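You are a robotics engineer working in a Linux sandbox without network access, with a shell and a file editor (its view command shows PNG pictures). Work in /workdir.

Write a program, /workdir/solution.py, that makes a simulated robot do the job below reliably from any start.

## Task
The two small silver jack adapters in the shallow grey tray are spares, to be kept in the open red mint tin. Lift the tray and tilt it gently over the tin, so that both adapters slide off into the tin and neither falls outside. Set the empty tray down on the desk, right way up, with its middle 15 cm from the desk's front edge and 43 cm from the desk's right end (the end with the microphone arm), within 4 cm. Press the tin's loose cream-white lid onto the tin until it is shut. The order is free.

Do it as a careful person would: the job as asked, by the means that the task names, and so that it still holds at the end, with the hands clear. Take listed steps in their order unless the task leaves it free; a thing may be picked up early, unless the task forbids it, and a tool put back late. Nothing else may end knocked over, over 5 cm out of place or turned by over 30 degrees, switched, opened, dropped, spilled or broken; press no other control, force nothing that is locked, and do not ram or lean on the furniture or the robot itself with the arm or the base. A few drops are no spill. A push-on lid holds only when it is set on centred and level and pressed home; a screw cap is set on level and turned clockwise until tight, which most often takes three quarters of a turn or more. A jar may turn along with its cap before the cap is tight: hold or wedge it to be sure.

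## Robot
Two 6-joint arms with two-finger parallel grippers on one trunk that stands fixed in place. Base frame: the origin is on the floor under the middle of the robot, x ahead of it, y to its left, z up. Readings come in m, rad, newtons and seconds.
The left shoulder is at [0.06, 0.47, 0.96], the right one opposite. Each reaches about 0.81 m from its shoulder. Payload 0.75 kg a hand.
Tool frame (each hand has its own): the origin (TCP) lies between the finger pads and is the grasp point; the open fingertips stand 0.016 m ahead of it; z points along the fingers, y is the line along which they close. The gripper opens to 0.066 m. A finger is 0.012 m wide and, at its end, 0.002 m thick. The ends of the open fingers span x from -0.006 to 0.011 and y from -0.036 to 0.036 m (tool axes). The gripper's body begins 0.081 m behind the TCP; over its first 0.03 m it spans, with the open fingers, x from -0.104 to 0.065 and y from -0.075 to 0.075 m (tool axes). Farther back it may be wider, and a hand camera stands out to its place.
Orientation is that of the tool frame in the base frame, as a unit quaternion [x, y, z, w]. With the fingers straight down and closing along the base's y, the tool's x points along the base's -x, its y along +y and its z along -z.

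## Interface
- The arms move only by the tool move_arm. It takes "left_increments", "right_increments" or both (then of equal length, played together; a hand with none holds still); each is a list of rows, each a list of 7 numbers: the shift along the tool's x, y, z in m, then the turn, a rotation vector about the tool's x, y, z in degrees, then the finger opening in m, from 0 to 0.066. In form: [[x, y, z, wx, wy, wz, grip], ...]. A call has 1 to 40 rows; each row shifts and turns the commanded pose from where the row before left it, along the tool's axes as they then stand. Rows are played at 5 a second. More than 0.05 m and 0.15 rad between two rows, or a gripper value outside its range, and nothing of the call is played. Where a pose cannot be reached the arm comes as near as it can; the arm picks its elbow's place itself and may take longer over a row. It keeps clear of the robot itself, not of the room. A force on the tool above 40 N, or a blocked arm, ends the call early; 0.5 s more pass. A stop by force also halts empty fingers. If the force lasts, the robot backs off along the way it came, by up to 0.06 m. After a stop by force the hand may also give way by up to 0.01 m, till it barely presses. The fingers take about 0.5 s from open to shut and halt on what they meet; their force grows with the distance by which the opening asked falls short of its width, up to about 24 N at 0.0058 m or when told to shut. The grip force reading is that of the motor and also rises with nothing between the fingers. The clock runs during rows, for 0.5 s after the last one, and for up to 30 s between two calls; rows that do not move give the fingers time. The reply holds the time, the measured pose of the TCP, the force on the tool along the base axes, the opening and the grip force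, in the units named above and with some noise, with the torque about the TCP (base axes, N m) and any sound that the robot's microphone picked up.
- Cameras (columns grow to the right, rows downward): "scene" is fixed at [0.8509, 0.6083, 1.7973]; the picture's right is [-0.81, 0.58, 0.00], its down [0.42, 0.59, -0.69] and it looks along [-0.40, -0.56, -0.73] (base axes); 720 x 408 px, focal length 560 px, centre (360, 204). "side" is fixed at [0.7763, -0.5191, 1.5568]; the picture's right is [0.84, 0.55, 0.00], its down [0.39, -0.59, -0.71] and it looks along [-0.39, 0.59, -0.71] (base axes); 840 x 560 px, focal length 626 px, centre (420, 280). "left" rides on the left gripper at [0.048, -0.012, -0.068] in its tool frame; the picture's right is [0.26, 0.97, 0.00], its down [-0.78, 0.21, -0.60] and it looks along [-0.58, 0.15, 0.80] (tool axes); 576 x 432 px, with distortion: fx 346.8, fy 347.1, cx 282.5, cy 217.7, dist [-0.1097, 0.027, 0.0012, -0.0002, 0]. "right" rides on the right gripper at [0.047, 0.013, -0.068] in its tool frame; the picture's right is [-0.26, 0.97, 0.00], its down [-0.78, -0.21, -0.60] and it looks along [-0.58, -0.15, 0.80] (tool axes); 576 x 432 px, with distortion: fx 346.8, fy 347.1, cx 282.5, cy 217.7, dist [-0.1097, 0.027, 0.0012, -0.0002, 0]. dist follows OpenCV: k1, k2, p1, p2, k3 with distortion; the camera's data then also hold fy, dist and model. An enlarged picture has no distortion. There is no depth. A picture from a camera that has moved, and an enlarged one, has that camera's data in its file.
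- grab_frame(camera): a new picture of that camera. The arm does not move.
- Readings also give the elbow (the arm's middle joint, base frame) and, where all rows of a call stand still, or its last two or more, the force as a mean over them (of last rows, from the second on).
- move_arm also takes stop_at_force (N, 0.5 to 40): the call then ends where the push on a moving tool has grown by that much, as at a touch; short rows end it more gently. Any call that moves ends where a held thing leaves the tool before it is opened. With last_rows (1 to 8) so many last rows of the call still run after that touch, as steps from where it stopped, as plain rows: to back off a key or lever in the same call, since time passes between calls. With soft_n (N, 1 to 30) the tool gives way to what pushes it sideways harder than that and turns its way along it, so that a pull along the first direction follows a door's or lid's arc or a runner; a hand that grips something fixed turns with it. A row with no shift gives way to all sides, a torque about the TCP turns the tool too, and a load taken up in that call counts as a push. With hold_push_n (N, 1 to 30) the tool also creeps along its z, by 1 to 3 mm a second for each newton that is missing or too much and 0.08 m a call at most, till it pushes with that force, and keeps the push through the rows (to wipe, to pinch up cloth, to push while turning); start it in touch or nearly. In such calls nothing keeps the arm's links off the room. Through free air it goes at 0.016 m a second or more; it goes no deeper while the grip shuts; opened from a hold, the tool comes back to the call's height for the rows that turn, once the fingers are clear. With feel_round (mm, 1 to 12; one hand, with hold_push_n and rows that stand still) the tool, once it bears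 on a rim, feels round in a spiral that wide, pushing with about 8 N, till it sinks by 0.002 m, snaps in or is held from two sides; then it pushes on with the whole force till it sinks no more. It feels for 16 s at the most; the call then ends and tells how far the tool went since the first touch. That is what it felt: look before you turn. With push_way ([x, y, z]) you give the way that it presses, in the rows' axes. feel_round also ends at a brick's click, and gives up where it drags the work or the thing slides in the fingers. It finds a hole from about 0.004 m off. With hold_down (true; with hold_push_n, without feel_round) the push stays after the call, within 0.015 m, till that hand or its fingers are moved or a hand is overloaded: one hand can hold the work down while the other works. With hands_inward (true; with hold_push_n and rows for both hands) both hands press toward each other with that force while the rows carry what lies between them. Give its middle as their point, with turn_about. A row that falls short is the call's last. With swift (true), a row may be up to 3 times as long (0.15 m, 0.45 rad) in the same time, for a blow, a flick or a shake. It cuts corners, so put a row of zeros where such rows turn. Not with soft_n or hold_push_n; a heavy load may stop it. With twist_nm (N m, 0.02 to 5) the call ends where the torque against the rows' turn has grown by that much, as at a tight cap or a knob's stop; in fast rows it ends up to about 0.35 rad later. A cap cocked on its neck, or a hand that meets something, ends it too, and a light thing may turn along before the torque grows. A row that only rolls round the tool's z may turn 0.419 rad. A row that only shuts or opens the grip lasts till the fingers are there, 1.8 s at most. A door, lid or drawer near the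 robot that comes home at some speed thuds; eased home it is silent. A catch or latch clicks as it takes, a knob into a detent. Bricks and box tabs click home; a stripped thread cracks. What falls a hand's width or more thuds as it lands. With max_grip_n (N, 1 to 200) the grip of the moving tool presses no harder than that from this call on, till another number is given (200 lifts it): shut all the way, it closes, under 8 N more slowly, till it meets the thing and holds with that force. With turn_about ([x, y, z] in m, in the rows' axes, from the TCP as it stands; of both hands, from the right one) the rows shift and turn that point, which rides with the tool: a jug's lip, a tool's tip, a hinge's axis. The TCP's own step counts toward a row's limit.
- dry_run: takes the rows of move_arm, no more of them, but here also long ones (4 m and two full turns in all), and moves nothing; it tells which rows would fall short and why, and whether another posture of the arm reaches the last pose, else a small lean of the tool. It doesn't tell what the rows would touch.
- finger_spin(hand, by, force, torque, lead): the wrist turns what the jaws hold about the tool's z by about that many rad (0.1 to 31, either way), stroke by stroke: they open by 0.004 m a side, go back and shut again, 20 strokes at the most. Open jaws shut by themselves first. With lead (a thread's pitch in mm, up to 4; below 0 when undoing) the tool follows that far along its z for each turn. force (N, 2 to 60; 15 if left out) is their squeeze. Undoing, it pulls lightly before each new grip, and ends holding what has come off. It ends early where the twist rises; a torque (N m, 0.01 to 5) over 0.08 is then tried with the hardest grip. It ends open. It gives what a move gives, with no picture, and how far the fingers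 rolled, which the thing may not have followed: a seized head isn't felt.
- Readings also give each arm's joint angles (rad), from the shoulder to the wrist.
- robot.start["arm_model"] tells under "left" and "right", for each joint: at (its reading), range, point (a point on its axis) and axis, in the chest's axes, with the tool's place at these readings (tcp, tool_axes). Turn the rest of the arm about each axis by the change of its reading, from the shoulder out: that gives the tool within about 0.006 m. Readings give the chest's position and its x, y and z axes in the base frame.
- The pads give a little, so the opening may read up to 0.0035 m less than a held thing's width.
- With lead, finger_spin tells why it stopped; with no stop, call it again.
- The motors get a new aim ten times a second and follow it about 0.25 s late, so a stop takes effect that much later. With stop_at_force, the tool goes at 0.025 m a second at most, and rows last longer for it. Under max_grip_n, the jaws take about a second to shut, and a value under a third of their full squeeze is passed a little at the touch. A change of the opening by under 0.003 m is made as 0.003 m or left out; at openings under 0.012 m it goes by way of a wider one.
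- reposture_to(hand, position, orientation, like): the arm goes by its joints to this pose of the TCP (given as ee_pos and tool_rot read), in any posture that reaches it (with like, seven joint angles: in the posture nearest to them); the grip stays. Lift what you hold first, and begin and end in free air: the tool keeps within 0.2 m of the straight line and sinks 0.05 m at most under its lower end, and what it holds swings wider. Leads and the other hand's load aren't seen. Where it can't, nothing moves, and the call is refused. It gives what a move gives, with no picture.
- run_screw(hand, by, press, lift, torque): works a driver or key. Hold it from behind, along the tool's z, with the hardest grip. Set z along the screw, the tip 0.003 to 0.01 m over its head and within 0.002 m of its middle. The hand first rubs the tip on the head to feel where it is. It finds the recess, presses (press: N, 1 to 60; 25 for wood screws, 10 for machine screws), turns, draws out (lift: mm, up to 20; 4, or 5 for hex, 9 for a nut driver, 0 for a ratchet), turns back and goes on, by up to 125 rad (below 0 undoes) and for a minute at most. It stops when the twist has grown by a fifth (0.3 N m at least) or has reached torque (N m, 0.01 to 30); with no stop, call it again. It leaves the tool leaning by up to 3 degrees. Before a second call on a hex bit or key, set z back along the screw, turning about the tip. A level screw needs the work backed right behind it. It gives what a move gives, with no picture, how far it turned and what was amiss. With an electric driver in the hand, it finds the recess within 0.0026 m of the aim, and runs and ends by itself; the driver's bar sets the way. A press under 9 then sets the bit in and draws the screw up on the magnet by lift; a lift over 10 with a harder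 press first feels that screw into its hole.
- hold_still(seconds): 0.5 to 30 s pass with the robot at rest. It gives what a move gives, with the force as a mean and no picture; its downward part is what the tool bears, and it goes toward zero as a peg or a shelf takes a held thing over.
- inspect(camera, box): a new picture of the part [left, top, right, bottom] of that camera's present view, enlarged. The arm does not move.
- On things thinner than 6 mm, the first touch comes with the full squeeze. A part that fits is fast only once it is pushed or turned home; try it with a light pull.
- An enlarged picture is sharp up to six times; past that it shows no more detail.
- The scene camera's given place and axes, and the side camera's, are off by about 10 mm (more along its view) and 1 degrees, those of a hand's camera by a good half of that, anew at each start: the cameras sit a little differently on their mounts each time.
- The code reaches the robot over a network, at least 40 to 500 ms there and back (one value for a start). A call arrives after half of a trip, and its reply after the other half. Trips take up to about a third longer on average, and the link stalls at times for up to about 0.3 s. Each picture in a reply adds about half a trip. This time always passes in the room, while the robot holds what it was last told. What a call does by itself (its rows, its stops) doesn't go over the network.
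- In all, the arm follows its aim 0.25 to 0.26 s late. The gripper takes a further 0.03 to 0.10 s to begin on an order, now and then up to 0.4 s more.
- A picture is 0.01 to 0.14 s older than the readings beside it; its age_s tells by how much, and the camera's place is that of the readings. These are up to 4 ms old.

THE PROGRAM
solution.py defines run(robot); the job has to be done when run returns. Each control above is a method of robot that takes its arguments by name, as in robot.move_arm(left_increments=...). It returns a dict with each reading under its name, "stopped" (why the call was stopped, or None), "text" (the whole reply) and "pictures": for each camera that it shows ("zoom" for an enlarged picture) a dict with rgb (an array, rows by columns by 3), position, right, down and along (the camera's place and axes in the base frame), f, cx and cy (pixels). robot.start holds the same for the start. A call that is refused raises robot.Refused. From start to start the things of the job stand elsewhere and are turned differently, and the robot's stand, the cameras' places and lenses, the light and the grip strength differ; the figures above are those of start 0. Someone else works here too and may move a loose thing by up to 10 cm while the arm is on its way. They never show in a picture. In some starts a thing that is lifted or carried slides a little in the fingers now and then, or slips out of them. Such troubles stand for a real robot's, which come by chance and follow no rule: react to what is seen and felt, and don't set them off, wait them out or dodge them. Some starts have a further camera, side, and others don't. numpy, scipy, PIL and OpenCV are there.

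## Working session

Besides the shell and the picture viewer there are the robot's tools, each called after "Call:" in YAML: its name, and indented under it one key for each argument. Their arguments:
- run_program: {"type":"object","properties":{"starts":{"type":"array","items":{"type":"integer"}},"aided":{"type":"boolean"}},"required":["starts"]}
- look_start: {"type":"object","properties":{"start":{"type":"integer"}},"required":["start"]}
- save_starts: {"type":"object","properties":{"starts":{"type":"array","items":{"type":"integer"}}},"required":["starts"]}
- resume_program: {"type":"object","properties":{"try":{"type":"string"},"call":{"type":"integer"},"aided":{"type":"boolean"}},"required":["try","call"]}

Start 0 reads:
time_s: 0.0
left_ee_pos: [0.2733, 0.0992, 1.1266]
left_tool_rot: [0.0, 1.0, 0.005, -0.002]
left_contact_force: [0.6, -0.1, 0.6]
left_moment: [-0.02, 0.03, -0.04]
left_width: 0.066
left_gripper_force: 0.0
left_joint angles: [1.049, 0.302, 0.0, 0.937, -0.002, 1.913, 1.049]
left_elbow: [0.1329, 0.3431, 1.229]
right_ee_pos: [0.2648, -0.1174, 1.1265]
right_tool_rot: [-0.001, 1.0, -0.004, -0.003]
right_contact_force: [0.2, 0.6, 0.1]
right_moment: [-0.01, 0.03, 0.04]
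right_width: 0.066
right_gripper_force: 0.1
right_joint angles: [1.044, 0.216, 0.0, 1.063, 0.002, 1.873, 1.04]
right_elbow: [0.122, -0.364, 1.24]
chest position: [0.0002, -0.0, 0.9602]
chest axes: [[1.0, -0.0002, 0.0], [0.0002, 1.0, 0.0], [0.0, 0.0, 1.0]]
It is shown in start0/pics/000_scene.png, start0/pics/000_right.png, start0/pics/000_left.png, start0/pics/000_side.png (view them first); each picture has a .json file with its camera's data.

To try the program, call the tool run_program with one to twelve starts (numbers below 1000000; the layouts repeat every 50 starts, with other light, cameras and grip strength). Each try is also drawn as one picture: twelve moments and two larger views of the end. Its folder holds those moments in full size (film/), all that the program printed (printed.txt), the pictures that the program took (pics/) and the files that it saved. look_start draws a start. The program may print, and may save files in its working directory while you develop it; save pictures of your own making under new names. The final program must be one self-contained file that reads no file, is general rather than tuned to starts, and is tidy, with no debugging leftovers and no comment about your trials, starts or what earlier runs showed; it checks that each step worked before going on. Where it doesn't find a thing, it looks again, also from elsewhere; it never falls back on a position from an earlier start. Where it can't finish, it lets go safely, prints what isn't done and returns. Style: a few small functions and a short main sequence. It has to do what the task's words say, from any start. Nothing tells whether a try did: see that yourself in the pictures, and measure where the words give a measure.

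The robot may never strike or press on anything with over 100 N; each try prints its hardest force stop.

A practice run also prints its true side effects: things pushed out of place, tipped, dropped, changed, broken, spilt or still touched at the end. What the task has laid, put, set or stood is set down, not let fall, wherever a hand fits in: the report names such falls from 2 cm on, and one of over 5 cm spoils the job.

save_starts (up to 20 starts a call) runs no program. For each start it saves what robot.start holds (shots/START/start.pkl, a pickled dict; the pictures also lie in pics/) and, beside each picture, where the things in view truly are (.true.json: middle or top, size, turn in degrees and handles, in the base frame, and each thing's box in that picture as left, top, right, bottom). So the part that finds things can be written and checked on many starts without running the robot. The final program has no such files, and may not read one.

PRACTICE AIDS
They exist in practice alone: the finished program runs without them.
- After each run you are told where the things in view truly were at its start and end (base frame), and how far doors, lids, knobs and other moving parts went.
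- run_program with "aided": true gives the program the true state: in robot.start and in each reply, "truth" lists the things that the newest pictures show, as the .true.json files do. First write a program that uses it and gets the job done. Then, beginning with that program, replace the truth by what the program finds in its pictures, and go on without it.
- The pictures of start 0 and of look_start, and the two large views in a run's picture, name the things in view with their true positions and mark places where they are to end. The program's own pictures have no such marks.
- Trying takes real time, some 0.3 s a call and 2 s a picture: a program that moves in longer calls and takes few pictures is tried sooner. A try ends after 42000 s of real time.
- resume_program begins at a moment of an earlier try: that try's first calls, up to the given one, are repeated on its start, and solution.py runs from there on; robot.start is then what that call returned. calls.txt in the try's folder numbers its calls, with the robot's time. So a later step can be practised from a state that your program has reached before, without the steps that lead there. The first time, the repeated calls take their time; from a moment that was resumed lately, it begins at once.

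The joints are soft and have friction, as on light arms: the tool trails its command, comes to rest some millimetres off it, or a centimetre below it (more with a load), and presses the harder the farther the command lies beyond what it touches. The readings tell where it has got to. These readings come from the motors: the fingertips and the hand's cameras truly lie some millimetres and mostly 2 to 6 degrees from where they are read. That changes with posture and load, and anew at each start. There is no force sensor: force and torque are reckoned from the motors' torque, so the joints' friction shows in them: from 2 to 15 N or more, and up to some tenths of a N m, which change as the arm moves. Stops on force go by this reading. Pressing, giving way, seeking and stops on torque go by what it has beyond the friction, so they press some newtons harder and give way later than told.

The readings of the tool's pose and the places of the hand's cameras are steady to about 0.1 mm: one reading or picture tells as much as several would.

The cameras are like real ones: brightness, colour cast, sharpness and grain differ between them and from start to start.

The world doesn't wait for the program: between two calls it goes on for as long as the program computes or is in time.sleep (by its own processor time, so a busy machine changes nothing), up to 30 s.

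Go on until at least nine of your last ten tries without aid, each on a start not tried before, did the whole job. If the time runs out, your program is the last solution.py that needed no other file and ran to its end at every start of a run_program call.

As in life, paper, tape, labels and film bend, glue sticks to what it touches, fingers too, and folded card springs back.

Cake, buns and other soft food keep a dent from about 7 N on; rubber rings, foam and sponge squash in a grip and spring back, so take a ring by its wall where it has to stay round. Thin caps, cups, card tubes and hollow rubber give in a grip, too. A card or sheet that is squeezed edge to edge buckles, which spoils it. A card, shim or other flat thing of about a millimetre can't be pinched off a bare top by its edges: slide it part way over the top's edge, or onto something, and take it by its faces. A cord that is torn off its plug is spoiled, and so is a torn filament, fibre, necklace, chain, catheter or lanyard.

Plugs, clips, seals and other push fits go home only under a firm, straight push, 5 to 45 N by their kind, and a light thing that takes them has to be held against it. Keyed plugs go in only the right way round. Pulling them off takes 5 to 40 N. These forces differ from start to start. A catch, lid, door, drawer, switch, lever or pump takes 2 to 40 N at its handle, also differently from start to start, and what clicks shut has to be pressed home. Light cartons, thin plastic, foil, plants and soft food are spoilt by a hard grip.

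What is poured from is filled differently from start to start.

```bash
cd /workdir; ls -laR . | head -60; nproc; free -g; python3 -c "import cv2, numpy, scipy; print(cv2.__version__, numpy.__version__, scipy.__version__)"; pip list 2>/dev/null | head -80
```

```text
.:
total 16
drwxr-xr-x  4 agent agent 4096 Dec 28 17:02 .
drwxr-xr-x 22 root  root  4096 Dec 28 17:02 ..
drwxr-xr-x  2 agent agent 4096 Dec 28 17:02 pics
drwxr-xr-x  3 agent agent 4096 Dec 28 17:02 start0

./pics:
total 8
drwxr-xr-x 2 agent agent 4096 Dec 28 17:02 .
drwxr-xr-x 4 agent agent 4096 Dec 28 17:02 ..

./start0:
total 12
drwxr-xr-x 3 agent agent 4096 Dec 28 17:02 .
drwxr-xr-x 4 agent agent 4096 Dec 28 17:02 ..
drwxr-xr-x 2 agent agent 4096 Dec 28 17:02 pics

./start0/pics:
total 2008
drwxr-xr-x 2 agent agent   4096 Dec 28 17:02 .
drwxr-xr-x 3 agent agent   4096 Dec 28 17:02 ..
-rw-r--r-- 1 agent agent    276 Jan  1  1970 000_left.json
-rw-r--r-- 1 agent agent 353418 Jan  1  1970 000_left.png
-rw-r--r-- 1 agent agent    279 Jan  1  1970 000_right.json
-rw-r--r-- 1 agent agent 401734 Jan  1  1970 000_right.png
-rw-r--r-- 1 agent agent    196 Jan  1  1970 000_scene.json
-rw-r--r-- 1 agent agent 477155 Jan  1  1970 000_scene.png
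-rw-r--r-- 1 agent agent    197 Jan  1  1970 000_side.json
-rw-r--r-- 1 agent agent 787062 Jan  1  1970 000_side.png
2
               total        used        free      shared  buff/cache   available
Mem:               3           0           3           0           0           3
Swap:              0           0           0
4.12.0 2.3.5 1.16.1
```

View /workdir/start0/pics/000_scene.png

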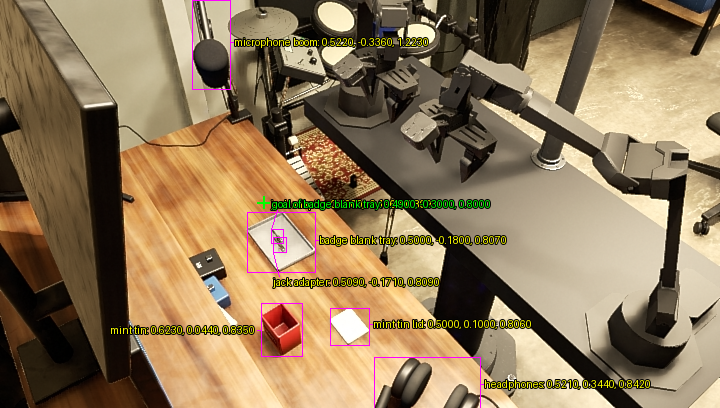

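View /workdir/start0/pics/000_side.png

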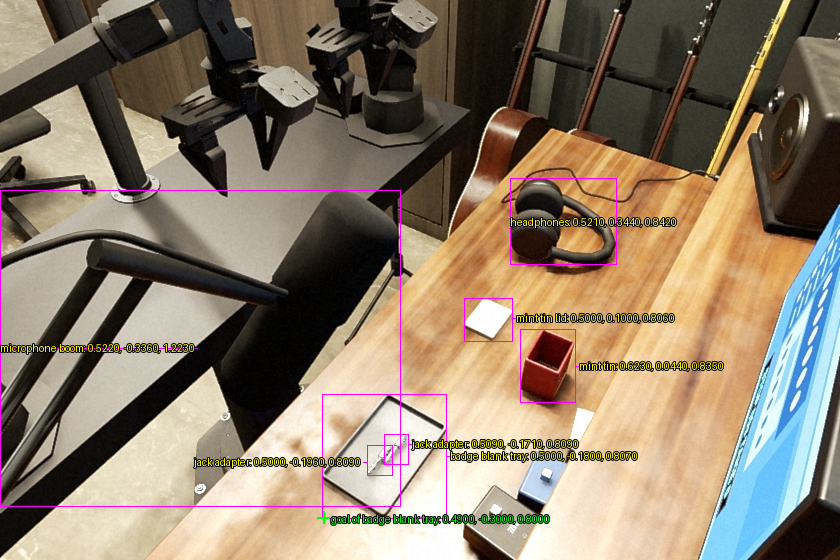

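View /workdir/start0/pics/000_left.png

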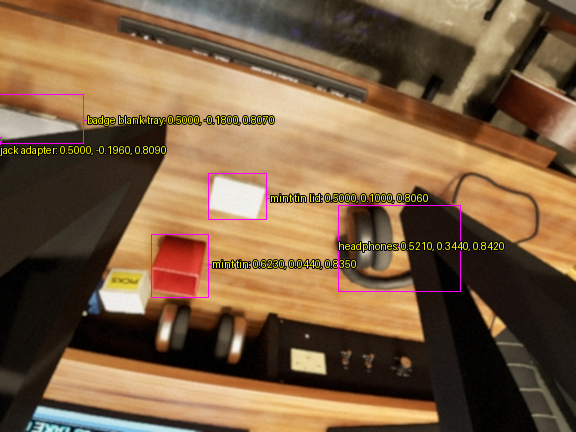

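View /workdir/start0/pics/000_right.png

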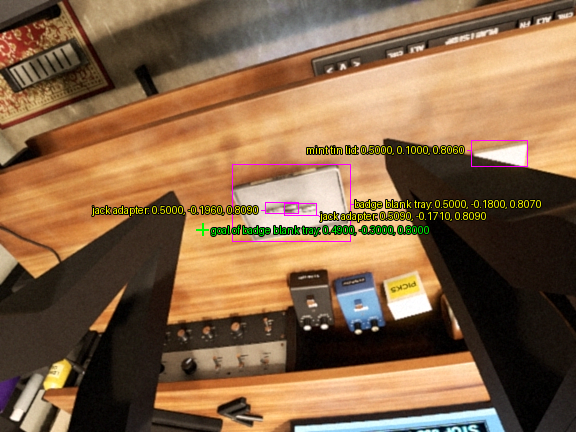

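Call:
save_starts:
  starts: [0,1,2,3,4,5,6,7,8,9,10,11,12,13,14,15,16,17,18,19]

```text
shots/0: start.pkl, pics/000_scene.true.json, pics/000_right.true.json, pics/000_left.true.json, pics/000_side.true.json
shots/1: start.pkl, pics/000_scene.true.json, pics/000_right.true.json, pics/000_left.true.json, pics/000_side.true.json
shots/2: start.pkl, pics/000_scene.true.json, pics/000_right.true.json, pics/000_left.true.json, pics/000_side.true.json
shots/3: start.pkl, pics/000_scene.true.json, pics/000_right.true.json, pics/000_left.true.json, pics/000_side.true.json
shots/4: start.pkl, pics/000_scene.true.json, pics/000_right.true.json, pics/000_left.true.json, pics/000_side.true.json
shots/5: start.pkl, pics/000_scene.true.json, pics/000_right.true.json, pics/000_left.true.json, pics/000_side.true.json
shots/6: start.pkl, pics/000_scene.true.json, pics/000_right.true.json, pics/000_left.true.json, pics/000_side.true.json
shots/7: start.pkl, pics/000_scene.true.json, pics/000_right.true.json, pics/000_left.true.json, pics/000_side.true.json
shots/8: start.pkl, pics/000_scene.true.json, pics/000_right.true.json, pics/000_left.true.json, pics/000_side.true.json
shots/9: start.pkl, pics/000_scene.true.json, pics/000_right.true.json, pics/000_left.true.json, pics/000_side.true.json
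shots/10: start.pkl, pics/000_scene.true.json, pics/000_right.true.json, pics/000_left.true.json, pics/000_side.true.json
shots/11: start.pkl, pics/000_scene.true.json, pics/000_right.true.json, pics/000_left.true.json, pics/000_side.true.json
shots/12: start.pkl, pics/000_scene.true.json, pics/000_right.true.json, pics/000_left.true.json, pics/000_side.true.json
shots/13: start.pkl, pics/000_scene.true.json, pics/000_right.true.json, pics/000_left.true.json, pics/000_side.true.json
shots/14: start.pkl, pics/000_scene.true.json, pics/000_right.true.json, pics/000_left.true.json, pics/000_side.true.json
shots/15: start.pkl, pics/000_scene.true.json, pics/000_right.true.json, pics/000_left.true.json, pics/000_side.true.json
shots/16: start.pkl, pics/000_scene.true.json, pics/000_right.true.json, pics/000_left.true.json, pics/000_side.true.json
shots/17: start.pkl, pics/000_scene.true.json, pics/000_right.true.json, pics/000_left.true.json, pics/000_side.true.json
shots/18: start.pkl, pics/000_scene.true.json, pics/000_right.true.json, pics/000_left.true.json, pics/000_side.true.json
shots/19: start.pkl, pics/000_scene.true.json, pics/000_right.true.json, pics/000_left.true.json, pics/000_side.true.json
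```

```bash
cd /workdir; cat start0/pics/*.json; ls -R shots | head -40
```

```text
{"position": [0.2262, 0.0855, 1.1944], "right": [-0.2558, 0.9667, 0.0117], "down": [0.7774, 0.1984, 0.5969], "along": [0.5746, 0.1617, -0.8022], "f": 346.8, "cx": 282.5, "cy": 217.7, "fy": 347.1, "dist": [-0.1097, 0.027, 0.0012, -0.0002, 0], "model": "radial", "age_s": 0.073}{"position": [0.2172, -0.1038, 1.1951], "right": [0.2542, 0.9671, -0.0083], "down": [0.7796, -0.1998, 0.5935], "along": [0.5724, -0.1574, -0.8048], "f": 346.8, "cx": 282.5, "cy": 217.7, "fy": 347.1, "dist": [-0.1097, 0.027, 0.0012, -0.0002, 0], "model": "radial", "age_s": 0.088}{"position": [0.8509, 0.6083, 1.7973], "right": [-0.8135, 0.5816, 0.0], "down": [0.4218, 0.59, -0.6885], "along": [-0.4004, -0.5601, -0.7252], "f": 560.5, "cx": 360.0, "cy": 204.0, "age_s": 0.102}{"position": [0.7763, -0.5191, 1.5568], "right": [0.8371, 0.547, 0.0], "down": [0.3872, -0.5925, -0.7064], "along": [-0.3864, 0.5914, -0.7078], "f": 626.1, "cx": 420.0, "cy": 280.0, "age_s": 0.081}shots:
0
1
10
11
12
13
14
15
16
17
18
19
2
3
4
5
6
7
8
9

shots/0:
pics
start.pkl

shots/0/pics:
000_left.json
000_left.png
000_left.true.json
000_right.json
000_right.png
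000_right.true.json
000_scene.json
000_scene.png
000_scene.true.json
000_side.json
000_side.png
000_side.true.json
```

```bash
cd /workdir; cat shots/0/pics/000_scene.true.json; echo; cat shots/0/pics/000_left.true.json; echo; python3 -c "
import pickle
d=pickle.load(open('shots/0/start.pkl','rb'))
for k,v in d.items():
    if k=='pictures':
        for c,p in v.items(): print(c,{a:(b.shape if a=='rgb' else b) for a,b in p.items()})
    else: print(k,repr(v))
"
```

```text
{"time_s": 0.0, "things": [{"name": "badge blank tray", "centre": [0.5, -0.18, 0.807], "size": [0.15, 0.1, 0.014], "yaw": -90.0, "tilt": 0, "foot_top_z": [0.8, 0.814], "box": [247, 212, 315, 272]}, {"name": "mint tin", "centre": [0.623, 0.044, 0.835], "size": [0.065, 0.05, 0.07], "yaw": 93.0, "tilt": 0, "foot_top_z": [0.8, 0.87], "box": [261, 303, 302, 356]}, {"name": "jack adapter", "centre": [0.5, -0.196, 0.809], "size": [0.046, 0.009, 0.01], "yaw": -90.0, "tilt": 1, "foot_top_z": [0.803, 0.814], "box": [271, 229, 283, 243]}, {"name": "jack adapter", "centre": [0.509, -0.171, 0.809], "size": [0.046, 0.009, 0.01], "yaw": -90.0, "tilt": 1, "foot_top_z": [0.803, 0.814], "box": [273, 237, 286, 252]}, {"name": "studio desk", "top": [0.52, -0.01, 0.8], "size": [1.36, 0.34], "yaw": -90.0}, {"name": "microphone boom", "centre": [0.522, -0.336, 1.223], "handles": [[0.469, -0.479, 1.233]], "moves": "turns", "axis": [0.94, -0.34, 0.0], "pivot": [0.437, -0.567, 1.15], "now": 45.0, "shut_open": [-5.0, 45.0], "box": [192, 0, 230, 89]}, {"name": "mint tin lid", "centre": [0.5, 0.1, 0.806], "size": [0.068, 0.053, 0.012], "yaw": -90.0, "tilt": 0, "foot_top_z": [0.8, 0.812], "box": [330, 308, 369, 345]}, {"name": "headphones", "centre": [0.521, 0.344, 0.842], "size": [0.178, 0.194, 0.09], "yaw": -70.0, "tilt": 1, "foot_top_z":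 [0.796, 0.889], "box": [374, 357, 480, 408]}]}
{"time_s": 0.0, "things": [{"name": "badge blank tray", "centre": [0.5, -0.18, 0.807], "size": [0.15, 0.1, 0.014], "yaw": -90.0, "tilt": 0, "foot_top_z": [0.8, 0.814], "box": [-20, 94, 83, 143]}, {"name": "mint tin", "centre": [0.623, 0.044, 0.835], "size": [0.065, 0.05, 0.07], "yaw": 93.0, "tilt": 0, "foot_top_z": [0.8, 0.87], "box": [151, 234, 208, 297]}, {"name": "jack adapter", "centre": [0.5, -0.196, 0.809], "size": [0.046, 0.009, 0.01], "yaw": -90.0, "tilt": 1, "foot_top_z": [0.803, 0.814], "box": [-9, 137, 1, 141]}, {"name": "jack adapter", "centre": [0.509, -0.171, 0.809], "size": [0.046, 0.009, 0.01], "yaw": -90.0, "tilt": 1, "foot_top_z": [0.803, 0.814]}, {"name": "studio desk", "top": [0.52, -0.01, 0.8], "size": [1.36, 0.34], "yaw": -90.0}, {"name": "microphone boom", "centre": [0.522, -0.336, 1.223], "handles": [[0.469, -0.479, 1.233]], "moves": "turns", "axis": [0.94, -0.34, 0.0], "pivot": [0.437, -0.567, 1.15], "now": 45.0, "shut_open": [-5.0, 45.0]}, {"name": "mint tin lid", "centre": [0.5, 0.1, 0.806], "size": [0.068, 0.053, 0.012], "yaw": -90.0, "tilt": 0, "foot_top_z": [0.8, 0.812], "box": [208, 173, 266, 219]}, {"name": "headphones", "centre": [0.521, 0.344, 0.842], "size": [0.178, 0.194, 0.09], "yaw": -70.0, "tilt": 1, "foot_top_z": [0.796, 0.889], "box": [338, 205, 460, 291]}]}
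stopped None
text 'time_s: 0.0\nleft_ee_pos: [0.2733, 0.0992, 1.1266]\nleft_tool_rot: [0.0, 1.0, 0.005, -0.002]\nleft_contact_force: [0.6, -0.1, 0.6]\nleft_moment: [-0.02, 0.03, -0.04]\nleft_width: 0.066\nleft_gripper_force: 0.0\nleft_joint angles: [1.049, 0.302, 0.0, 0.937, -0.002, 1.913, 1.049]\nleft_elbow: [0.1329, 0.3431, 1.229]\nright_ee_pos: [0.2648, -0.1174, 1.1265]\nright_tool_rot: [-0.001, 1.0, -0.004, -0.003]\nright_contact_force: [0.2, 0.6, 0.1]\nright_moment: [-0.01, 0.03, 0.04]\nright_width: 0.066\nright_gripper_force: 0.1\nright_joint angles: [1.044, 0.216, 0.0, 1.063, 0.002, 1.873, 1.04]\nright_elbow: [0.122, -0.364, 1.24]\nchest position: [0.0002, -0.0, 0.9602]\nchest axes: [[1.0, -0.0002, 0.0], [0.0002, 1.0, 0.0], [0.0, 0.0, 1.0]]'
time_s 0.0
left_ee_pos [0.2733, 0.0992, 1.1266]
left_tool_rot [0.0, 1.0, 0.005, -0.002]
left_contact_force [0.6, -0.1, 0.6]
left_moment [-0.02, 0.03, -0.04]
left_width 0.066
left_gripper_force 0.0
left_joint angles [1.049, 0.302, 0.0, 0.937, -0.002, 1.913, 1.049]
left_elbow [0.1329, 0.3431, 1.229]
right_ee_pos [0.2648, -0.1174, 1.1265]
right_tool_rot [-0.001, 1.0, -0.004, -0.003]
right_contact_force [0.2, 0.6, 0.1]
right_moment [-0.01, 0.03, 0.04]
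right_width 0.066
right_gripper_force 0.1
right_joint angles [1.044, 0.216, 0.0, 1.063, 0.002, 1.873, 1.04]
right_elbow [0.122, -0.364, 1.24]
chest position [0.0002, -0.0, 0.9602]
chest axes [[1.0, -0.0002, 0.0], [0.0002, 1.0, 0.0], [0.0, 0.0, 1.0]]
scene {'position': array([0.8509, 0.6083, 1.7973]), 'right': array([-0.8135,  0.5816,  0.    ]), 'down': array([ 0.4218,  0.59  , -0.6885]), 'along': array([-0.4004, -0.5601, -0.7252]), 'f': 560.5, 'cx': 360.0, 'cy': 204.0, 'age_s': 0.102, 'rgb': (408, 720, 3)}
right {'position': array([ 0.2172, -0.1038,  1.1951]), 'right': array([ 0.2542,  0.9671, -0.0083]), 'down': array([ 0.7796, -0.1998,  0.5935]), 'along': array([ 0.5724, -0.1574, -0.8048]), 'f': 346.8, 'cx': 282.5, 'cy': 217.7, 'fy': 347.1, 'dist': array([-0.1097,  0.027 ,  0.0012, -0.0002,  0.    ]), 'model': 'radial', 'age_s': 0.088, 'rgb': (432, 576, 3)}
left {'position': array([0.2262, 0.0855, 1.1944]), 'right': array([-0.2558,  0.9667,  0.0117]), 'down': array([0.7774, 0.1984, 0.5969]), 'along': array([ 0.5746,  0.1617, -0.8022]), 'f': 346.8, 'cx': 282.5, 'cy': 217.7, 'fy': 347.1, 'dist': array([-0.1097,  0.027 ,  0.0012, -0.0002,  0.    ]), 'model': 'radial', 'age_s': 0.073, 'rgb': (432, 576, 3)}
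side {'position': array([ 0.7763, -0.5191,  1.5568]), 'right': array([0.8371, 0.547 , 0.    ]), 'down': array([ 0.3872, -0.5925, -0.7064]), 'along': array([-0.3864,  0.5914, -0.7078]), 'f': 626.1, 'cx': 420.0, 'cy': 280.0, 'age_s': 0.081, 'rgb': (560, 840, 3)}
arm_model {'left': {'at': [1.04964, 0.30212, 0.0, 0.93672, -0.00175, 1.9134, 1.04877], 'range': [[-3.05433, 3.05433], [-1.81514, 1.22173], [0.0, 0.0], [0.03491, 3.10669], [-3.05433, 3.05433], [-1.8326, 2.19911], [-3.05433, 3.05433]], 'point': [[0.06, 0.47, -0.048], [0.06, 0.47, 0.0], [0.06, 0.47, 0.0], [0.1328, 0.3433, 0.2687], [0.2269, 0.1793, 0.3339], [0.274, 0.0973, 0.3664], [0.2736, 0.0983, 0.2617]], 'axis': [[0.0, 0.0, -1.0], [0.8672, 0.4979, 0.0], [0.0, 0.0, 0.0], [0.8672, 0.4979, 0.0], [-0.4707, 0.8199, -0.3259], [0.867, 0.4984, 0.0017], [0.0038, -0.01, 0.9999]], 'slides': [False, False, False, False, False, False, False], 'tcp': [0.2733, 0.0993, 0.1667], 'tool_axes': [[-1.0, -0.0006, 0.003], [-0.0006, 1.0, 0.01], [-0.003, 0.01, -0.9999]]}, 'right': {'at': [1.04371, 0.21642, 0.0, 1.06308, 0.00192, 1.87256, 1.04091], 'range': [[-3.05433, 3.05433], [-1.81514, 1.22173], [0.0, 0.0], [0.03491, 3.10669], [-3.05433, 3.05433], [-1.8326, 2.19911], [-3.05433, 3.05433]], 'point': [[0.06, -0.47, -0.0481], [0.06, -0.47, 0.0], [0.06, -0.47, 0.0], [0.1217, -0.364, 0.2802], [0.218, -0.1985, 0.3376], [0.2662, -0.1157, 0.3664], [0.2655, -0.1165, 0.2616]], 'axis': [[0.0, 0.0, 1.0], [-0.8643, 0.5031, 0.0], [0.0, 0.0, 0.0], [-0.8643, 0.5031, 0.0], [0.4819, 0.8278, 0.2872], [-0.8645, 0.5026, 0.0019], [-0.0069, -0.0081, -0.9999]], 'slides': [False, False, False, False, False, False, False], 'tcp': [0.2649, -0.1173, 0.1666], 'tool_axes': [[-1.0, -0.0024, 0.0061], [-0.0025, 1.0, -0.0081], [-0.0061, -0.0081, -0.9999]]}}
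```

Call:
save_starts:
  starts: [20,21,22,23,24,25,26,27,28,29,30,31,32,33,34,35,36,37,38,39]

```text
shots/20: start.pkl, pics/000_scene.true.json, pics/000_right.true.json, pics/000_left.true.json, pics/000_side.true.json
shots/21: start.pkl, pics/000_scene.true.json, pics/000_right.true.json, pics/000_left.true.json, pics/000_side.true.json
shots/22: start.pkl, pics/000_scene.true.json, pics/000_right.true.json, pics/000_left.true.json, pics/000_side.true.json
shots/23: start.pkl, pics/000_scene.true.json, pics/000_right.true.json, pics/000_left.true.json, pics/000_side.true.json
shots/24: start.pkl, pics/000_scene.true.json, pics/000_right.true.json, pics/000_left.true.json, pics/000_side.true.json
shots/25: start.pkl, pics/000_scene.true.json, pics/000_right.true.json, pics/000_left.true.json, pics/000_side.true.json
shots/26: start.pkl, pics/000_scene.true.json, pics/000_right.true.json, pics/000_left.true.json, pics/000_side.true.json
shots/27: start.pkl, pics/000_scene.true.json, pics/000_right.true.json, pics/000_left.true.json, pics/000_side.true.json
shots/28: start.pkl, pics/000_scene.true.json, pics/000_right.true.json, pics/000_left.true.json, pics/000_side.true.json
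shots/29: start.pkl, pics/000_scene.true.json, pics/000_right.true.json, pics/000_left.true.json, pics/000_side.true.json
shots/30: start.pkl, pics/000_scene.true.json, pics/000_right.true.json, pics/000_left.true.json, pics/000_side.true.json
shots/31: start.pkl, pics/000_scene.true.json, pics/000_right.true.json, pics/000_left.true.json, pics/000_side.true.json
shots/32: start.pkl, pics/000_scene.true.json, pics/000_right.true.json, pics/000_left.true.json, pics/000_side.true.json
shots/33: start.pkl, pics/000_scene.true.json, pics/000_right.true.json, pics/000_left.true.json, pics/000_side.true.json
start 34: the simulator could not run this start; take another
shots/35: start.pkl, pics/000_scene.true.json, pics/000_right.true.json, pics/000_left.true.json, pics/000_side.true.json
shots/36: start.pkl, pics/000_scene.true.json, pics/000_right.true.json, pics/000_left.true.json, pics/000_side.true.json
shots/37: start.pkl, pics/000_scene.true.json, pics/000_right.true.json, pics/000_left.true.json, pics/000_side.true.json
shots/38: start.pkl, pics/000_scene.true.json, pics/000_right.true.json, pics/000_left.true.json, pics/000_side.true.json
shots/39: start.pkl, pics/000_scene.true.json, pics/000_right.true.json, pics/000_left.true.json, pics/000_side.true.json
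```

```bash
cd /workdir; cat > tab.py <<'E'
import json,glob,os,pickle
for s in range(50):
    if not os.path.exists(f'shots/{s}/start.pkl'): continue
    T={}
    for f in glob.glob(f'shots/{s}/pics/*.true.json'):
        for t in json.load(open(f))['things']:
            T.setdefault(t['name'],[])
            t.pop('box',None)
            if t not in T[t['name']]: T[t['name']].append(t)
    d=pickle.load(open(f'shots/{s}/start.pkl','rb'))
    def g(n):
        return ' '.join(f"{t.get('centre',t.get('top'))} {t.get('yaw')}" for t in T.get(n,[]))
    print(s,'tray',g('badge blank tray'),'tin',g('mint tin'),'lid',g('mint tin lid'),'desk',g('studio desk'))
    print('      mic',g('microphone boom'),'hp',g('headphones'), 'ad',g('jack adapter'), [n for n in T if n not in ('badge blank tray','mint tin','mint tin lid','studio desk','microphone boom','headphones','jack adapter')])
    print('      sizes',[T[n][0]['size'] for n in ('badge blank tray','mint tin','mint tin lid','studio desk','jack adapter') if n in T], list(d['pictures']), d['chest position'])
E
python3 tab.py
```

```text
0 tray [0.5, -0.18, 0.807] -90.0 tin [0.623, 0.044, 0.835] 93.0 lid [0.5, 0.1, 0.806] -90.0 desk [0.52, -0.01, 0.8] -90.0
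      mic [0.522, -0.336, 1.223] None hp [0.521, 0.344, 0.842] -70.0 ad [0.5, -0.196, 0.809] -90.0 [0.509, -0.171, 0.809] -90.0 []
      sizes [[0.15, 0.1, 0.014], [0.065, 0.05, 0.07], [0.068, 0.053, 0.012], [1.36, 0.34], [0.046, 0.009, 0.01]] ['scene', 'right', 'left', 'side'] [0.0002, -0.0, 0.9602]
1 tray [0.5, -0.13, 0.807] -90.0 tin [0.579, 0.003, 0.835] 19.0 lid [0.5, 0.15, 0.806] -90.0 desk [0.52, 0.04, 0.8] -90.0
      mic [0.522, -0.286, 1.223] None hp  ad [0.5, -0.146, 0.809] -90.0 [0.509, -0.121, 0.809] -90.0 []
      sizes [[0.15, 0.1, 0.014], [0.065, 0.05, 0.07], [0.068, 0.053, 0.012], [1.36, 0.34], [0.046, 0.009, 0.01]] ['scene', 'right', 'left', 'side'] [0.0001, 0.0001, 0.9601]
2 tray [0.4, -0.18, 0.807] -90.0 tin [0.509, 0.019, 0.835] 78.0 lid [0.4, 0.1, 0.806] -90.0 desk [0.42, -0.01, 0.8] -90.0
      mic [0.422, -0.336, 1.223] None hp [0.421, 0.345, 0.842] -70.0 ad [0.4, -0.196, 0.809] -90.0 [0.409, -0.171, 0.809] -90.0 ['gate pedal footswitch', 'chorus pedal footswitch', 'pick box lid']
      sizes [[0.15, 0.1, 0.014], [0.065, 0.05, 0.07], [0.068, 0.053, 0.012], [1.36, 0.34], [0.046, 0.009, 0.01]] ['scene', 'right', 'left', 'side'] [-0.0, 0.0002, 0.96]
3 tray [0.45, -0.13, 0.807] -90.0 tin [0.351, 0.049, 0.835] 151.0 lid [0.45, 0.15, 0.806] -90.0 desk [0.47, 0.04, 0.8] -90.0
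      mic [0.472, -0.286, 1.223] None hp [0.471, 0.394, 0.842] -70.0 ad [0.45, -0.146, 0.809] -90.0 [0.459, -0.121, 0.809] -90.0 ['gate pedal footswitch']
      sizes [[0.15, 0.1, 0.014], [0.065, 0.05, 0.07], [0.068, 0.053, 0.012], [1.36, 0.34], [0.046, 0.009, 0.01]] ['scene', 'right', 'left', 'side'] [0.0, -0.0001, 0.9601]
4 tray [0.4, -0.18, 0.807] -90.0 tin [0.514, 0.035, 0.835] 129.0 lid [0.4, 0.1, 0.806] -90.0 desk [0.42, -0.01, 0.8] -90.0
      mic [0.422, -0.336, 1.223] None hp [0.421, 0.345, 0.842] -70.0 ad [0.4, -0.196, 0.809] -90.0 [0.409, -0.171, 0.809] -90.0 ['gate pedal footswitch', 'pick box lid', 'chorus pedal footswitch']
      sizes [[0.15, 0.1, 0.014], [0.065, 0.05, 0.07], [0.068, 0.053, 0.012], [1.36, 0.34], [0.046, 0.009, 0.01]] ['scene', 'right', 'left', 'side'] [-0.0, -0.0001, 0.96]
5 tray [0.5, -0.18, 0.807] -90.0 tin [0.564, -0.014, 0.835] 71.0 lid [0.5, 0.1, 0.806] -90.0 desk [0.52, -0.01, 0.8] -90.0
      mic [0.522, -0.336, 1.223] None hp [0.521, 0.344, 0.842] -70.0 ad [0.5, -0.196, 0.809] -90.0 [0.509, -0.171, 0.809] -90.0 []
      sizes [[0.15, 0.1, 0.014], [0.065, 0.05, 0.07], [0.068, 0.053, 0.012], [1.36, 0.34], [0.046, 0.009, 0.01]] ['scene', 'right', 'left', 'side'] [0.0, -0.0, 0.9599]
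6 tray [0.45, -0.18, 0.807] -90.0 tin [0.587, -0.015, 0.835] 37.0 lid [0.45, 0.1, 0.806] -90.0 desk [0.47, -0.01, 0.8] -90.0
      mic [0.472, -0.336, 1.223] None hp [0.471, 0.345, 0.842] -70.0 ad [0.45, -0.196, 0.809] -90.0 [0.459, -0.171, 0.809] -90.0 ['gate pedal footswitch', 'chorus pedal footswitch', 'preamp power switch']
      sizes [[0.15, 0.1, 0.014], [0.065, 0.05, 0.07], [0.068, 0.053, 0.012], [1.36, 0.34], [0.046, 0.009, 0.01]] ['scene', 'right', 'left', 'side'] [0.0, 0.0001, 0.9599]
7 tray [0.4, -0.13, 0.807] -90.0 tin [0.519, 0.095, 0.835] 56.0 lid [0.4, 0.15, 0.806] -90.0 desk [0.42, 0.04, 0.8] -90.0
      mic [0.422, -0.286, 1.223] None hp [0.421, 0.395, 0.842] -70.0 ad [0.4, -0.146, 0.809] -90.0 [0.409, -0.121, 0.809] -90.0 ['gate pedal footswitch', 'chorus pedal footswitch', 'preamp power switch', 'gate pedal']
      sizes [[0.15, 0.1, 0.014], [0.065, 0.05, 0.07], [0.068, 0.053, 0.012], [1.36, 0.34], [0.046, 0.009, 0.01]] ['scene', 'right', 'left', 'side'] [-0.0, -0.0001, 0.96]
8 tray [0.4, -0.13, 0.807] -90.0 tin [0.53, 0.101, 0.835] 176.0 lid [0.4, 0.15, 0.806] -90.0 desk [0.42, 0.04, 0.8] -90.0
      mic [0.422, -0.286, 1.223] None hp [0.421, 0.395, 0.842] -70.0 ad [0.4, -0.146, 0.809] -90.0 [0.409, -0.121, 0.809] -90.0 ['gate pedal footswitch', 'chorus pedal footswitch', 'preamp power switch', 'gate pedal']
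      sizes [[0.15, 0.1, 0.014], [0.065, 0.05, 0.07], [0.068, 0.053, 0.012], [1.36, 0.34], [0.046, 0.009, 0.01]] ['scene', 'right', 'left', 'side'] [-0.0001, -0.0, 0.96]
9 tray [0.5, -0.18, 0.807] -90.0 tin [0.574, 0.057, 0.835] 99.0 lid [0.5, 0.1, 0.806] -90.0 desk [0.52, -0.01, 0.8] -90.0
      mic [0.522, -0.336, 1.223] None hp [0.521, 0.344, 0.842] -70.0 ad [0.5, -0.196, 0.809] -90.0 [0.509, -0.171, 0.809] -90.0 []
      sizes [[0.15, 0.1, 0.014], [0.065, 0.05, 0.07], [0.068, 0.053, 0.012], [1.36, 0.34], [0.046, 0.009, 0.01]] ['scene', 'right', 'left', 'side'] [-0.0002, -0.0003, 0.9598]
10 tray [0.4, -0.13, 0.807] -90.0 tin [0.321, 0.052, 0.835] 168.0 lid [0.4, 0.15, 0.806] -90.0 desk [0.42, 0.04, 0.8] -90.0
      mic [0.422, -0.286, 1.223] None hp [0.421, 0.394, 0.842] -70.0 ad [0.4, -0.146, 0.809] -90.0 [0.409, -0.121, 0.809] -90.0 ['gate pedal footswitch', 'preamp power switch', 'pick box lid', 'chorus pedal footswitch']
      sizes [[0.15, 0.1, 0.014], [0.065, 0.05, 0.07], [0.068, 0.053, 0.012], [1.36, 0.34], [0.046, 0.009, 0.01]] ['scene', 'right', 'left', 'side'] [-0.0, 0.0001, 0.96]
11 tray [0.45, -0.13, 0.807] -90.0 tin [0.356, 0.04, 0.835] 73.0 lid [0.45, 0.15, 0.806] -90.0 desk [0.47, 0.04, 0.8] -90.0
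      mic [0.472, -0.286, 1.223] None hp  ad [0.45, -0.146, 0.809] -90.0 [0.459, -0.121, 0.809] -90.0 ['gate pedal footswitch']
      sizes [[0.15, 0.1, 0.014], [0.065, 0.05, 0.07], [0.068, 0.053, 0.012], [1.36, 0.34], [0.046, 0.009, 0.01]] ['scene', 'right', 'left', 'side'] [-0.0, -0.0002, 0.96]
12 tray [0.45, -0.08, 0.807] -90.0 tin [0.467, 0.052, 0.835] -28.0 lid [0.45, 0.2, 0.806] -90.0 desk [0.47, 0.09, 0.8] -90.0
      mic [0.472, -0.236, 1.223] None hp  ad [0.45, -0.096, 0.809] -90.0 [0.459, -0.071, 0.809] -90.0 ['microphone arm']
      sizes [[0.15, 0.1, 0.014], [0.065, 0.05, 0.07], [0.068, 0.053, 0.012], [1.36, 0.34], [0.046, 0.009, 0.01]] ['scene', 'right', 'left', 'side'] [0.0001, -0.0001, 0.9601]
13 tray [0.5, -0.13, 0.807] -90.0 tin [0.54, 0.013, 0.835] 37.0 lid [0.5, 0.15, 0.806] -90.0 desk [0.52, 0.04, 0.8] -90.0
      mic [0.522, -0.286, 1.223] None hp  ad [0.5, -0.146, 0.809] -90.0 [0.509, -0.121, 0.809] -90.0 []
      sizes [[0.15, 0.1, 0.014], [0.065, 0.05, 0.07], [0.068, 0.053, 0.012], [1.36, 0.34], [0.046, 0.009, 0.01]] ['scene', 'right', 'left', 'side'] [0.0001, -0.0001, 0.96]
14 tray [0.45, -0.13, 0.807] -90.0 tin [0.557, 0.056, 0.835] -96.0 lid [0.45, 0.15, 0.806] -90.0 desk [0.47, 0.04, 0.8] -90.0
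      mic [0.472, -0.286, 1.223] None hp [0.471, 0.395, 0.842] -70.0 ad [0.45, -0.146, 0.809] -90.0 [0.459, -0.121, 0.809] -90.0 []
      sizes [[0.15, 0.1, 0.014], [0.065, 0.05, 0.07], [0.068, 0.053, 0.012], [1.36, 0.34], [0.046, 0.009, 0.01]] ['scene', 'right', 'left', 'side'] [-0.0001, -0.0001, 0.9599]
15 tray [0.45, -0.08, 0.807] -90.0 tin [0.55, -0.004, 0.835] -3.0 lid [0.45, 0.2, 0.806] -90.0 desk [0.47, 0.09, 0.8] -90.0
      mic [0.472, -0.236, 1.223] None hp  ad [0.45, -0.096, 0.809] -90.0 [0.459, -0.071, 0.809] -90.0 ['microphone arm', 'gate pedal footswitch']
      sizes [[0.15, 0.1, 0.014], [0.065, 0.05, 0.07], [0.068, 0.053, 0.012], [1.36, 0.34], [0.046, 0.009, 0.01]] ['scene', 'right', 'left', 'side'] [-0.0001, -0.0001, 0.96]
16 tray [0.4, -0.13, 0.807] -90.0 tin [0.359, 0.052, 0.835] 101.0 lid [0.4, 0.15, 0.806] -90.0 desk [0.42, 0.04, 0.8] -90.0
      mic [0.422, -0.286, 1.223] None hp [0.421, 0.394, 0.842] -70.0 ad [0.4, -0.146, 0.809] -90.0 [0.409, -0.121, 0.809] -90.0 ['gate pedal footswitch', 'chorus pedal footswitch', 'preamp power switch']
      sizes [[0.15, 0.1, 0.014], [0.065, 0.05, 0.07], [0.068, 0.053, 0.012], [1.36, 0.34], [0.046, 0.009, 0.01]] ['scene', 'right', 'left', 'side'] [-0.0001, 0.0001, 0.96]
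17 tray [0.45, -0.18, 0.807] -90.0 tin [0.551, 0.077, 0.835] 103.0 lid [0.45, 0.1, 0.806] -90.0 desk [0.47, -0.01, 0.8] -90.0
      mic [0.472, -0.336, 1.223] None hp [0.471, 0.344, 0.842] -70.0 ad [0.45, -0.196, 0.809] -90.0 [0.459, -0.171, 0.809] -90.0 ['gate pedal footswitch', 'chorus pedal footswitch', 'preamp power switch']
      sizes [[0.15, 0.1, 0.014], [0.065, 0.05, 0.07], [0.068, 0.053, 0.012], [1.36, 0.34], [0.046, 0.009, 0.01]] ['scene', 'right', 'left', 'side'] [0.0001, -0.0, 0.9599]
18 tray [0.5, -0.13, 0.807] -90.0 tin [0.422, 0.06, 0.835] 8.0 lid [0.5, 0.15, 0.806] -90.0 desk [0.52, 0.04, 0.8] -90.0
      mic [0.522, -0.286, 1.223] None hp  ad [0.5, -0.146, 0.809] -90.0 [0.509, -0.121, 0.809] -90.0 []
      sizes [[0.15, 0.1, 0.014], [0.065, 0.05, 0.07], [0.068, 0.053, 0.012], [1.36, 0.34], [0.046, 0.009, 0.01]] ['scene', 'right', 'left', 'side'] [-0.0001, 0.0, 0.9602]
19 tray [0.45, -0.13, 0.807] -90.0 tin [0.354, 0.059, 0.835] 120.0 lid [0.45, 0.15, 0.806] -90.0 desk [0.47, 0.04, 0.8] -90.0
      mic [0.472, -0.286, 1.223] None hp [0.471, 0.395, 0.842] -70.0 ad [0.45, -0.146, 0.809] -90.0 [0.459, -0.121, 0.809] -90.0 ['gate pedal footswitch', 'preamp power switch', 'microphone arm', 'chorus pedal footswitch', 'preamp phantom switch']
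      sizes [[0.15, 0.1, 0.014], [0.065, 0.05, 0.07], [0.068, 0.053, 0.012], [1.36, 0.34], [0.046, 0.009, 0.01]] ['scene', 'right', 'left', 'side'] [-0.0002, -0.0001, 0.96]
20 tray [0.4, -0.08, 0.807] -90.0 tin [0.358, 0.068, 0.835] -51.0 lid [0.4, 0.2, 0.806] -90.0 desk [0.42, 0.09, 0.8] -90.0
      mic [0.422, -0.236, 1.223] None hp [0.421, 0.444, 0.842] -70.0 ad [0.4, -0.096, 0.809] -90.0 [0.409, -0.071, 0.809] -90.0 ['gate pedal footswitch', 'preamp power switch', 'chorus pedal footswitch']
      sizes [[0.15, 0.1, 0.014], [0.065, 0.05, 0.07], [0.068, 0.053, 0.012], [1.36, 0.34], [0.046, 0.009, 0.01]] ['scene', 'right', 'left', 'side'] [0.0, -0.0, 0.9601]
21 tray [0.45, -0.13, 0.807] -90.0 tin [0.562, -0.034, 0.835] -47.0 lid [0.45, 0.15, 0.806] -90.0 desk [0.47, 0.04, 0.8] -90.0
      mic [0.472, -0.286, 1.223] None hp [0.471, 0.395, 0.842] -70.0 ad [0.45, -0.146, 0.809] -90.0 [0.459, -0.121, 0.809] -90.0 ['gate pedal footswitch', 'microphone arm', 'preamp power switch']
      sizes [[0.15, 0.1, 0.014], [0.065, 0.05, 0.07], [0.068, 0.053, 0.012], [1.36, 0.34], [0.046, 0.009, 0.01]] ['scene', 'right', 'left', 'side'] [0.0001, -0.0, 0.9602]
22 tray [0.4, -0.13, 0.807] -90.0 tin [0.494, 0.075, 0.835] -135.0 lid [0.4, 0.15, 0.806] -90.0 desk [0.42, 0.04, 0.8] -90.0
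      mic [0.422, -0.286, 1.223] None hp [0.421, 0.395, 0.842] -70.0 ad [0.4, -0.146, 0.809] -90.0 [0.409, -0.121, 0.809] -90.0 ['gate pedal footswitch', 'preamp power switch', 'preamp phantom switch', 'chorus pedal footswitch', 'preamp pad switch', 'gate pedal', 'gate pedal depth knob', 'gate pedal level knob']
      sizes [[0.15, 0.1, 0.014], [0.065, 0.05, 0.07], [0.068, 0.053, 0.012], [1.36, 0.34], [0.046, 0.009, 0.01]] ['scene', 'right', 'left', 'side'] [-0.0, -0.0001, 0.9601]
23 tray [0.45, -0.13, 0.807] -90.0 tin [0.533, 0.118, 0.835] 74.0 lid [0.45, 0.15, 0.806] -90.0 desk [0.47, 0.04, 0.8] -90.0
      mic [0.472, -0.286, 1.223] None hp [0.471, 0.395, 0.842] -70.0 ad [0.45, -0.146, 0.809] -90.0 [0.459, -0.121, 0.809] -90.0 []
      sizes [[0.15, 0.1, 0.014], [0.065, 0.05, 0.07], [0.068, 0.053, 0.012], [1.36, 0.34], [0.046, 0.009, 0.01]] ['scene', 'right', 'left', 'side'] [-0.0, 0.0001, 0.96]
24 tray [0.45, -0.13, 0.807] -90.0 tin [0.517, 0.072, 0.835] 12.0 lid [0.45, 0.15, 0.806] -90.0 desk [0.47, 0.04, 0.8] -90.0
      mic [0.472, -0.286, 1.223] None hp [0.471, 0.395, 0.842] -70.0 ad [0.45, -0.146, 0.809] -90.0 [0.459, -0.121, 0.809] -90.0 ['space bar']
      sizes [[0.15, 0.1, 0.014], [0.065, 0.05, 0.07], [0.068, 0.053, 0.012], [1.36, 0.34], [0.046, 0.009, 0.01]] ['scene', 'right', 'left', 'side'] [0.0, -0.0, 0.9598]
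25 tray [0.5, -0.18, 0.807] -90.0 tin [0.598, 0.013, 0.835] 69.0 lid [0.5, 0.1, 0.806] -90.0 desk [0.52, -0.01, 0.8] -90.0
      mic [0.522, -0.336, 1.223] None hp [0.521, 0.345, 0.842] -70.0 ad [0.5, -0.196, 0.809] -90.0 [0.509, -0.171, 0.809] -90.0 []
      sizes [[0.15, 0.1, 0.014], [0.065, 0.05, 0.07], [0.068, 0.053, 0.012], [1.36, 0.34], [0.046, 0.009, 0.01]] ['scene', 'right', 'left', 'side'] [0.0, 0.0001, 0.96]
26 tray [0.45, -0.13, 0.807] -90.0 tin [0.365, 0.042, 0.835] -153.0 lid [0.45, 0.15, 0.806] -90.0 desk [0.47, 0.04, 0.8] -90.0
      mic [0.472, -0.286, 1.223] None hp [0.471, 0.394, 0.842] -70.0 ad [0.45, -0.146, 0.809] -90.0 [0.459, -0.121, 0.809] -90.0 []
      sizes [[0.15, 0.1, 0.014], [0.065, 0.05, 0.07], [0.068, 0.053, 0.012], [1.36, 0.34], [0.046, 0.009, 0.01]] ['scene', 'right', 'left', 'side'] [0.0001, -0.0001, 0.96]
27 tray [0.45, -0.13, 0.807] -90.0 tin [0.532, 0.067, 0.835] 98.0 lid [0.45, 0.15, 0.806] -90.0 desk [0.47, 0.04, 0.8] -90.0
      mic [0.472, -0.286, 1.223] None hp [0.471, 0.395, 0.842] -70.0 ad [0.45, -0.146, 0.809] -90.0 [0.459, -0.121, 0.809] -90.0 ['gate pedal footswitch']
      sizes [[0.15, 0.1, 0.014], [0.065, 0.05, 0.07], [0.068, 0.053, 0.012], [1.36, 0.34], [0.046, 0.009, 0.01]] ['scene', 'right', 'left', 'side'] [-0.0001, 0.0001, 0.96]
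28 tray [0.5, -0.13, 0.807] -90.0 tin [0.595, 0.12, 0.835] -8.0 lid [0.5, 0.15, 0.806] -90.0 desk [0.52, 0.04, 0.8] -90.0
      mic [0.522, -0.286, 1.223] None hp [0.521, 0.395, 0.842] -70.0 ad [0.5, -0.146, 0.809] -90.0 [0.509, -0.121, 0.809] -90.0 []
      sizes [[0.15, 0.1, 0.014], [0.065, 0.05, 0.07], [0.068, 0.053, 0.012], [1.36, 0.34], [0.046, 0.009, 0.01]] ['scene', 'right', 'left', 'side'] [0.0001, -0.0001, 0.96]
29 tray [0.45, -0.18, 0.807] -90.0 tin [0.534, -0.026, 0.835] -110.0 lid  desk [0.47, -0.01, 0.8] -90.0
      mic [0.472, -0.336, 1.223] None hp [0.471, 0.345, 0.842] -70.0 ad [0.45, -0.196, 0.809] -90.0 [0.459, -0.171, 0.809] -90.0 ['headphone lead', 'monitor controller source dial', 'monitor controller mute switch', 'monitor controller volume knob', 'monitor controller mono switch', 'monitor speaker', 'gate pedal footswitch', 'headphone lead plug', 'speaker pad']
      sizes [[0.15, 0.1, 0.014], [0.065, 0.05, 0.07], [1.36, 0.34], [0.046, 0.009, 0.01]] ['scene', 'right', 'left', 'side'] [-0.0001, -0.0001, 0.96]
30 tray [0.4, -0.13, 0.807] -90.0 tin [0.47, 0.031, 0.835] -11.0 lid [0.4, 0.15, 0.806] -90.0 desk [0.42, 0.04, 0.8] -90.0
      mic [0.422, -0.286, 1.223] None hp [0.421, 0.394, 0.842] -70.0 ad [0.4, -0.146, 0.809] -90.0 [0.409, -0.121, 0.809] -90.0 ['gate pedal footswitch', 'chorus pedal footswitch', 'preamp power switch']
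      sizes [[0.15, 0.1, 0.014], [0.065, 0.05, 0.07], [0.068, 0.053, 0.012], [1.36, 0.34], [0.046, 0.009, 0.01]] ['scene', 'right', 'left', 'side'] [-0.0001, 0.0001, 0.9601]
31 tray [0.5, -0.18, 0.807] -90.0 tin [0.582, 0.093, 0.835] -54.0 lid [0.5, 0.1, 0.806] -90.0 desk [0.52, -0.01, 0.8] -90.0
      mic [0.522, -0.336, 1.223] None hp [0.521, 0.344, 0.842] -70.0 ad [0.5, -0.196, 0.809] -90.0 [0.509, -0.171, 0.809] -90.0 []
      sizes [[0.15, 0.1, 0.014], [0.065, 0.05, 0.07], [0.068, 0.053, 0.012], [1.36, 0.34], [0.046, 0.009, 0.01]] ['scene', 'right', 'left', 'side'] [0.0, -0.0001, 0.96]
32 tray [0.5, -0.13, 0.807] -90.0 tin [0.406, 0.085, 0.835] 125.0 lid [0.5, 0.15, 0.806] -90.0 desk [0.52, 0.04, 0.8] -90.0
      mic [0.522, -0.286, 1.223] None hp  ad [0.5, -0.146, 0.809] -90.0 [0.509, -0.121, 0.809] -90.0 []
      sizes [[0.15, 0.1, 0.014], [0.065, 0.05, 0.07], [0.068, 0.053, 0.012], [1.36, 0.34], [0.046, 0.009, 0.01]] ['scene', 'right', 'left', 'side'] [0.0, 0.0002, 0.9598]
33 tray [0.45, -0.08, 0.807] -90.0 tin [0.404, 0.107, 0.835] -16.0 lid [0.45, 0.2, 0.806] -90.0 desk [0.47, 0.09, 0.8] -90.0
      mic [0.472, -0.236, 1.223] None hp [0.471, 0.445, 0.842] -70.0 ad [0.45, -0.096, 0.809] -90.0 [0.459, -0.071, 0.809] -90.0 ['gate pedal footswitch']
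      sizes [[0.15, 0.1, 0.014], [0.065, 0.05, 0.07], [0.068, 0.053, 0.012], [1.36, 0.34], [0.046, 0.009, 0.01]] ['scene', 'right', 'left', 'side'] [0.0, 0.0002, 0.9602]
35 tray [0.5, -0.18, 0.807] -90.0 tin [0.412, 0.052, 0.835] -95.0 lid [0.5, 0.1, 0.806] -90.0 desk [0.52, -0.01, 0.8] -90.0
      mic [0.522, -0.336, 1.223] None hp [0.521, 0.345, 0.842] -70.0 ad [0.5, -0.196, 0.809] -90.0 [0.509, -0.171, 0.809] -90.0 []
      sizes [[0.15, 0.1, 0.014], [0.065, 0.05, 0.07], [0.068, 0.053, 0.012], [1.36, 0.34], [0.046, 0.009, 0.01]] ['scene', 'right', 'left', 'side'] [0.0, 0.0, 0.96]
36 tray [0.5, -0.08, 0.807] -90.0 tin [0.565, 0.072, 0.835] -153.0 lid [0.5, 0.2, 0.806] -90.0 desk [0.52, 0.09, 0.8] -90.0
      mic [0.522, -0.236, 1.223] None hp  ad [0.5, -0.096, 0.809] -90.0 [0.509, -0.071, 0.809] -90.0 []
      sizes [[0.15, 0.1, 0.014], [0.065, 0.05, 0.07], [0.068, 0.053, 0.012], [1.36, 0.34], [0.046, 0.009, 0.01]] ['scene', 'right', 'left', 'side'] [0.0, -0.0, 0.9601]
37 tray [0.45, -0.08, 0.807] -90.0 tin [0.521, 0.104, 0.835] -87.0 lid [0.45, 0.2, 0.806] -90.0 desk [0.47, 0.09, 0.8] -90.0
      mic [0.472, -0.236, 1.223] None hp [0.471, 0.444, 0.842] -70.0 ad [0.45, -0.096, 0.809] -90.0 [0.459, -0.071, 0.809] -90.0 ['gate pedal footswitch']
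      sizes [[0.15, 0.1, 0.014], [0.065, 0.05, 0.07], [0.068, 0.053, 0.012], [1.36, 0.34], [0.046, 0.009, 0.01]] ['scene', 'right', 'left', 'side'] [0.0001, -0.0, 0.9599]
38 tray [0.4, -0.13, 0.807] -90.0 tin [0.547, 0.079, 0.835] -82.0 lid [0.4, 0.15, 0.806] -90.0 desk [0.42, 0.04, 0.8] -90.0
      mic [0.422, -0.286, 1.223] None hp [0.421, 0.394, 0.842] -70.0 ad [0.4, -0.146, 0.809] -90.0 [0.409, -0.121, 0.809] -90.0 ['gate pedal footswitch', 'chorus pedal footswitch', 'preamp power switch']
      sizes [[0.15, 0.1, 0.014], [0.065, 0.05, 0.07], [0.068, 0.053, 0.012], [1.36, 0.34], [0.046, 0.009, 0.01]] ['scene', 'right', 'left', 'side'] [-0.0001, -0.0, 0.9598]
39 tray [0.4, -0.13, 0.807] -90.0 tin [0.392, 0.032, 0.835] 87.0 lid [0.4, 0.15, 0.806] -90.0 desk [0.42, 0.04, 0.8] -90.0
      mic [0.422, -0.286, 1.223] None hp [0.421, 0.394, 0.842] -70.0 ad [0.4, -0.146, 0.809] -90.0 [0.409, -0.121, 0.809] -90.0 ['gate pedal footswitch', 'preamp power switch', 'chorus pedal footswitch', 'pick box lid']
      sizes [[0.15, 0.1, 0.014], [0.065, 0.05, 0.07], [0.068, 0.053, 0.012], [1.36, 0.34], [0.046, 0.009, 0.01]] ['scene', 'right', 'left', 'side'] [0.0001, 0.0001, 0.9599]
```

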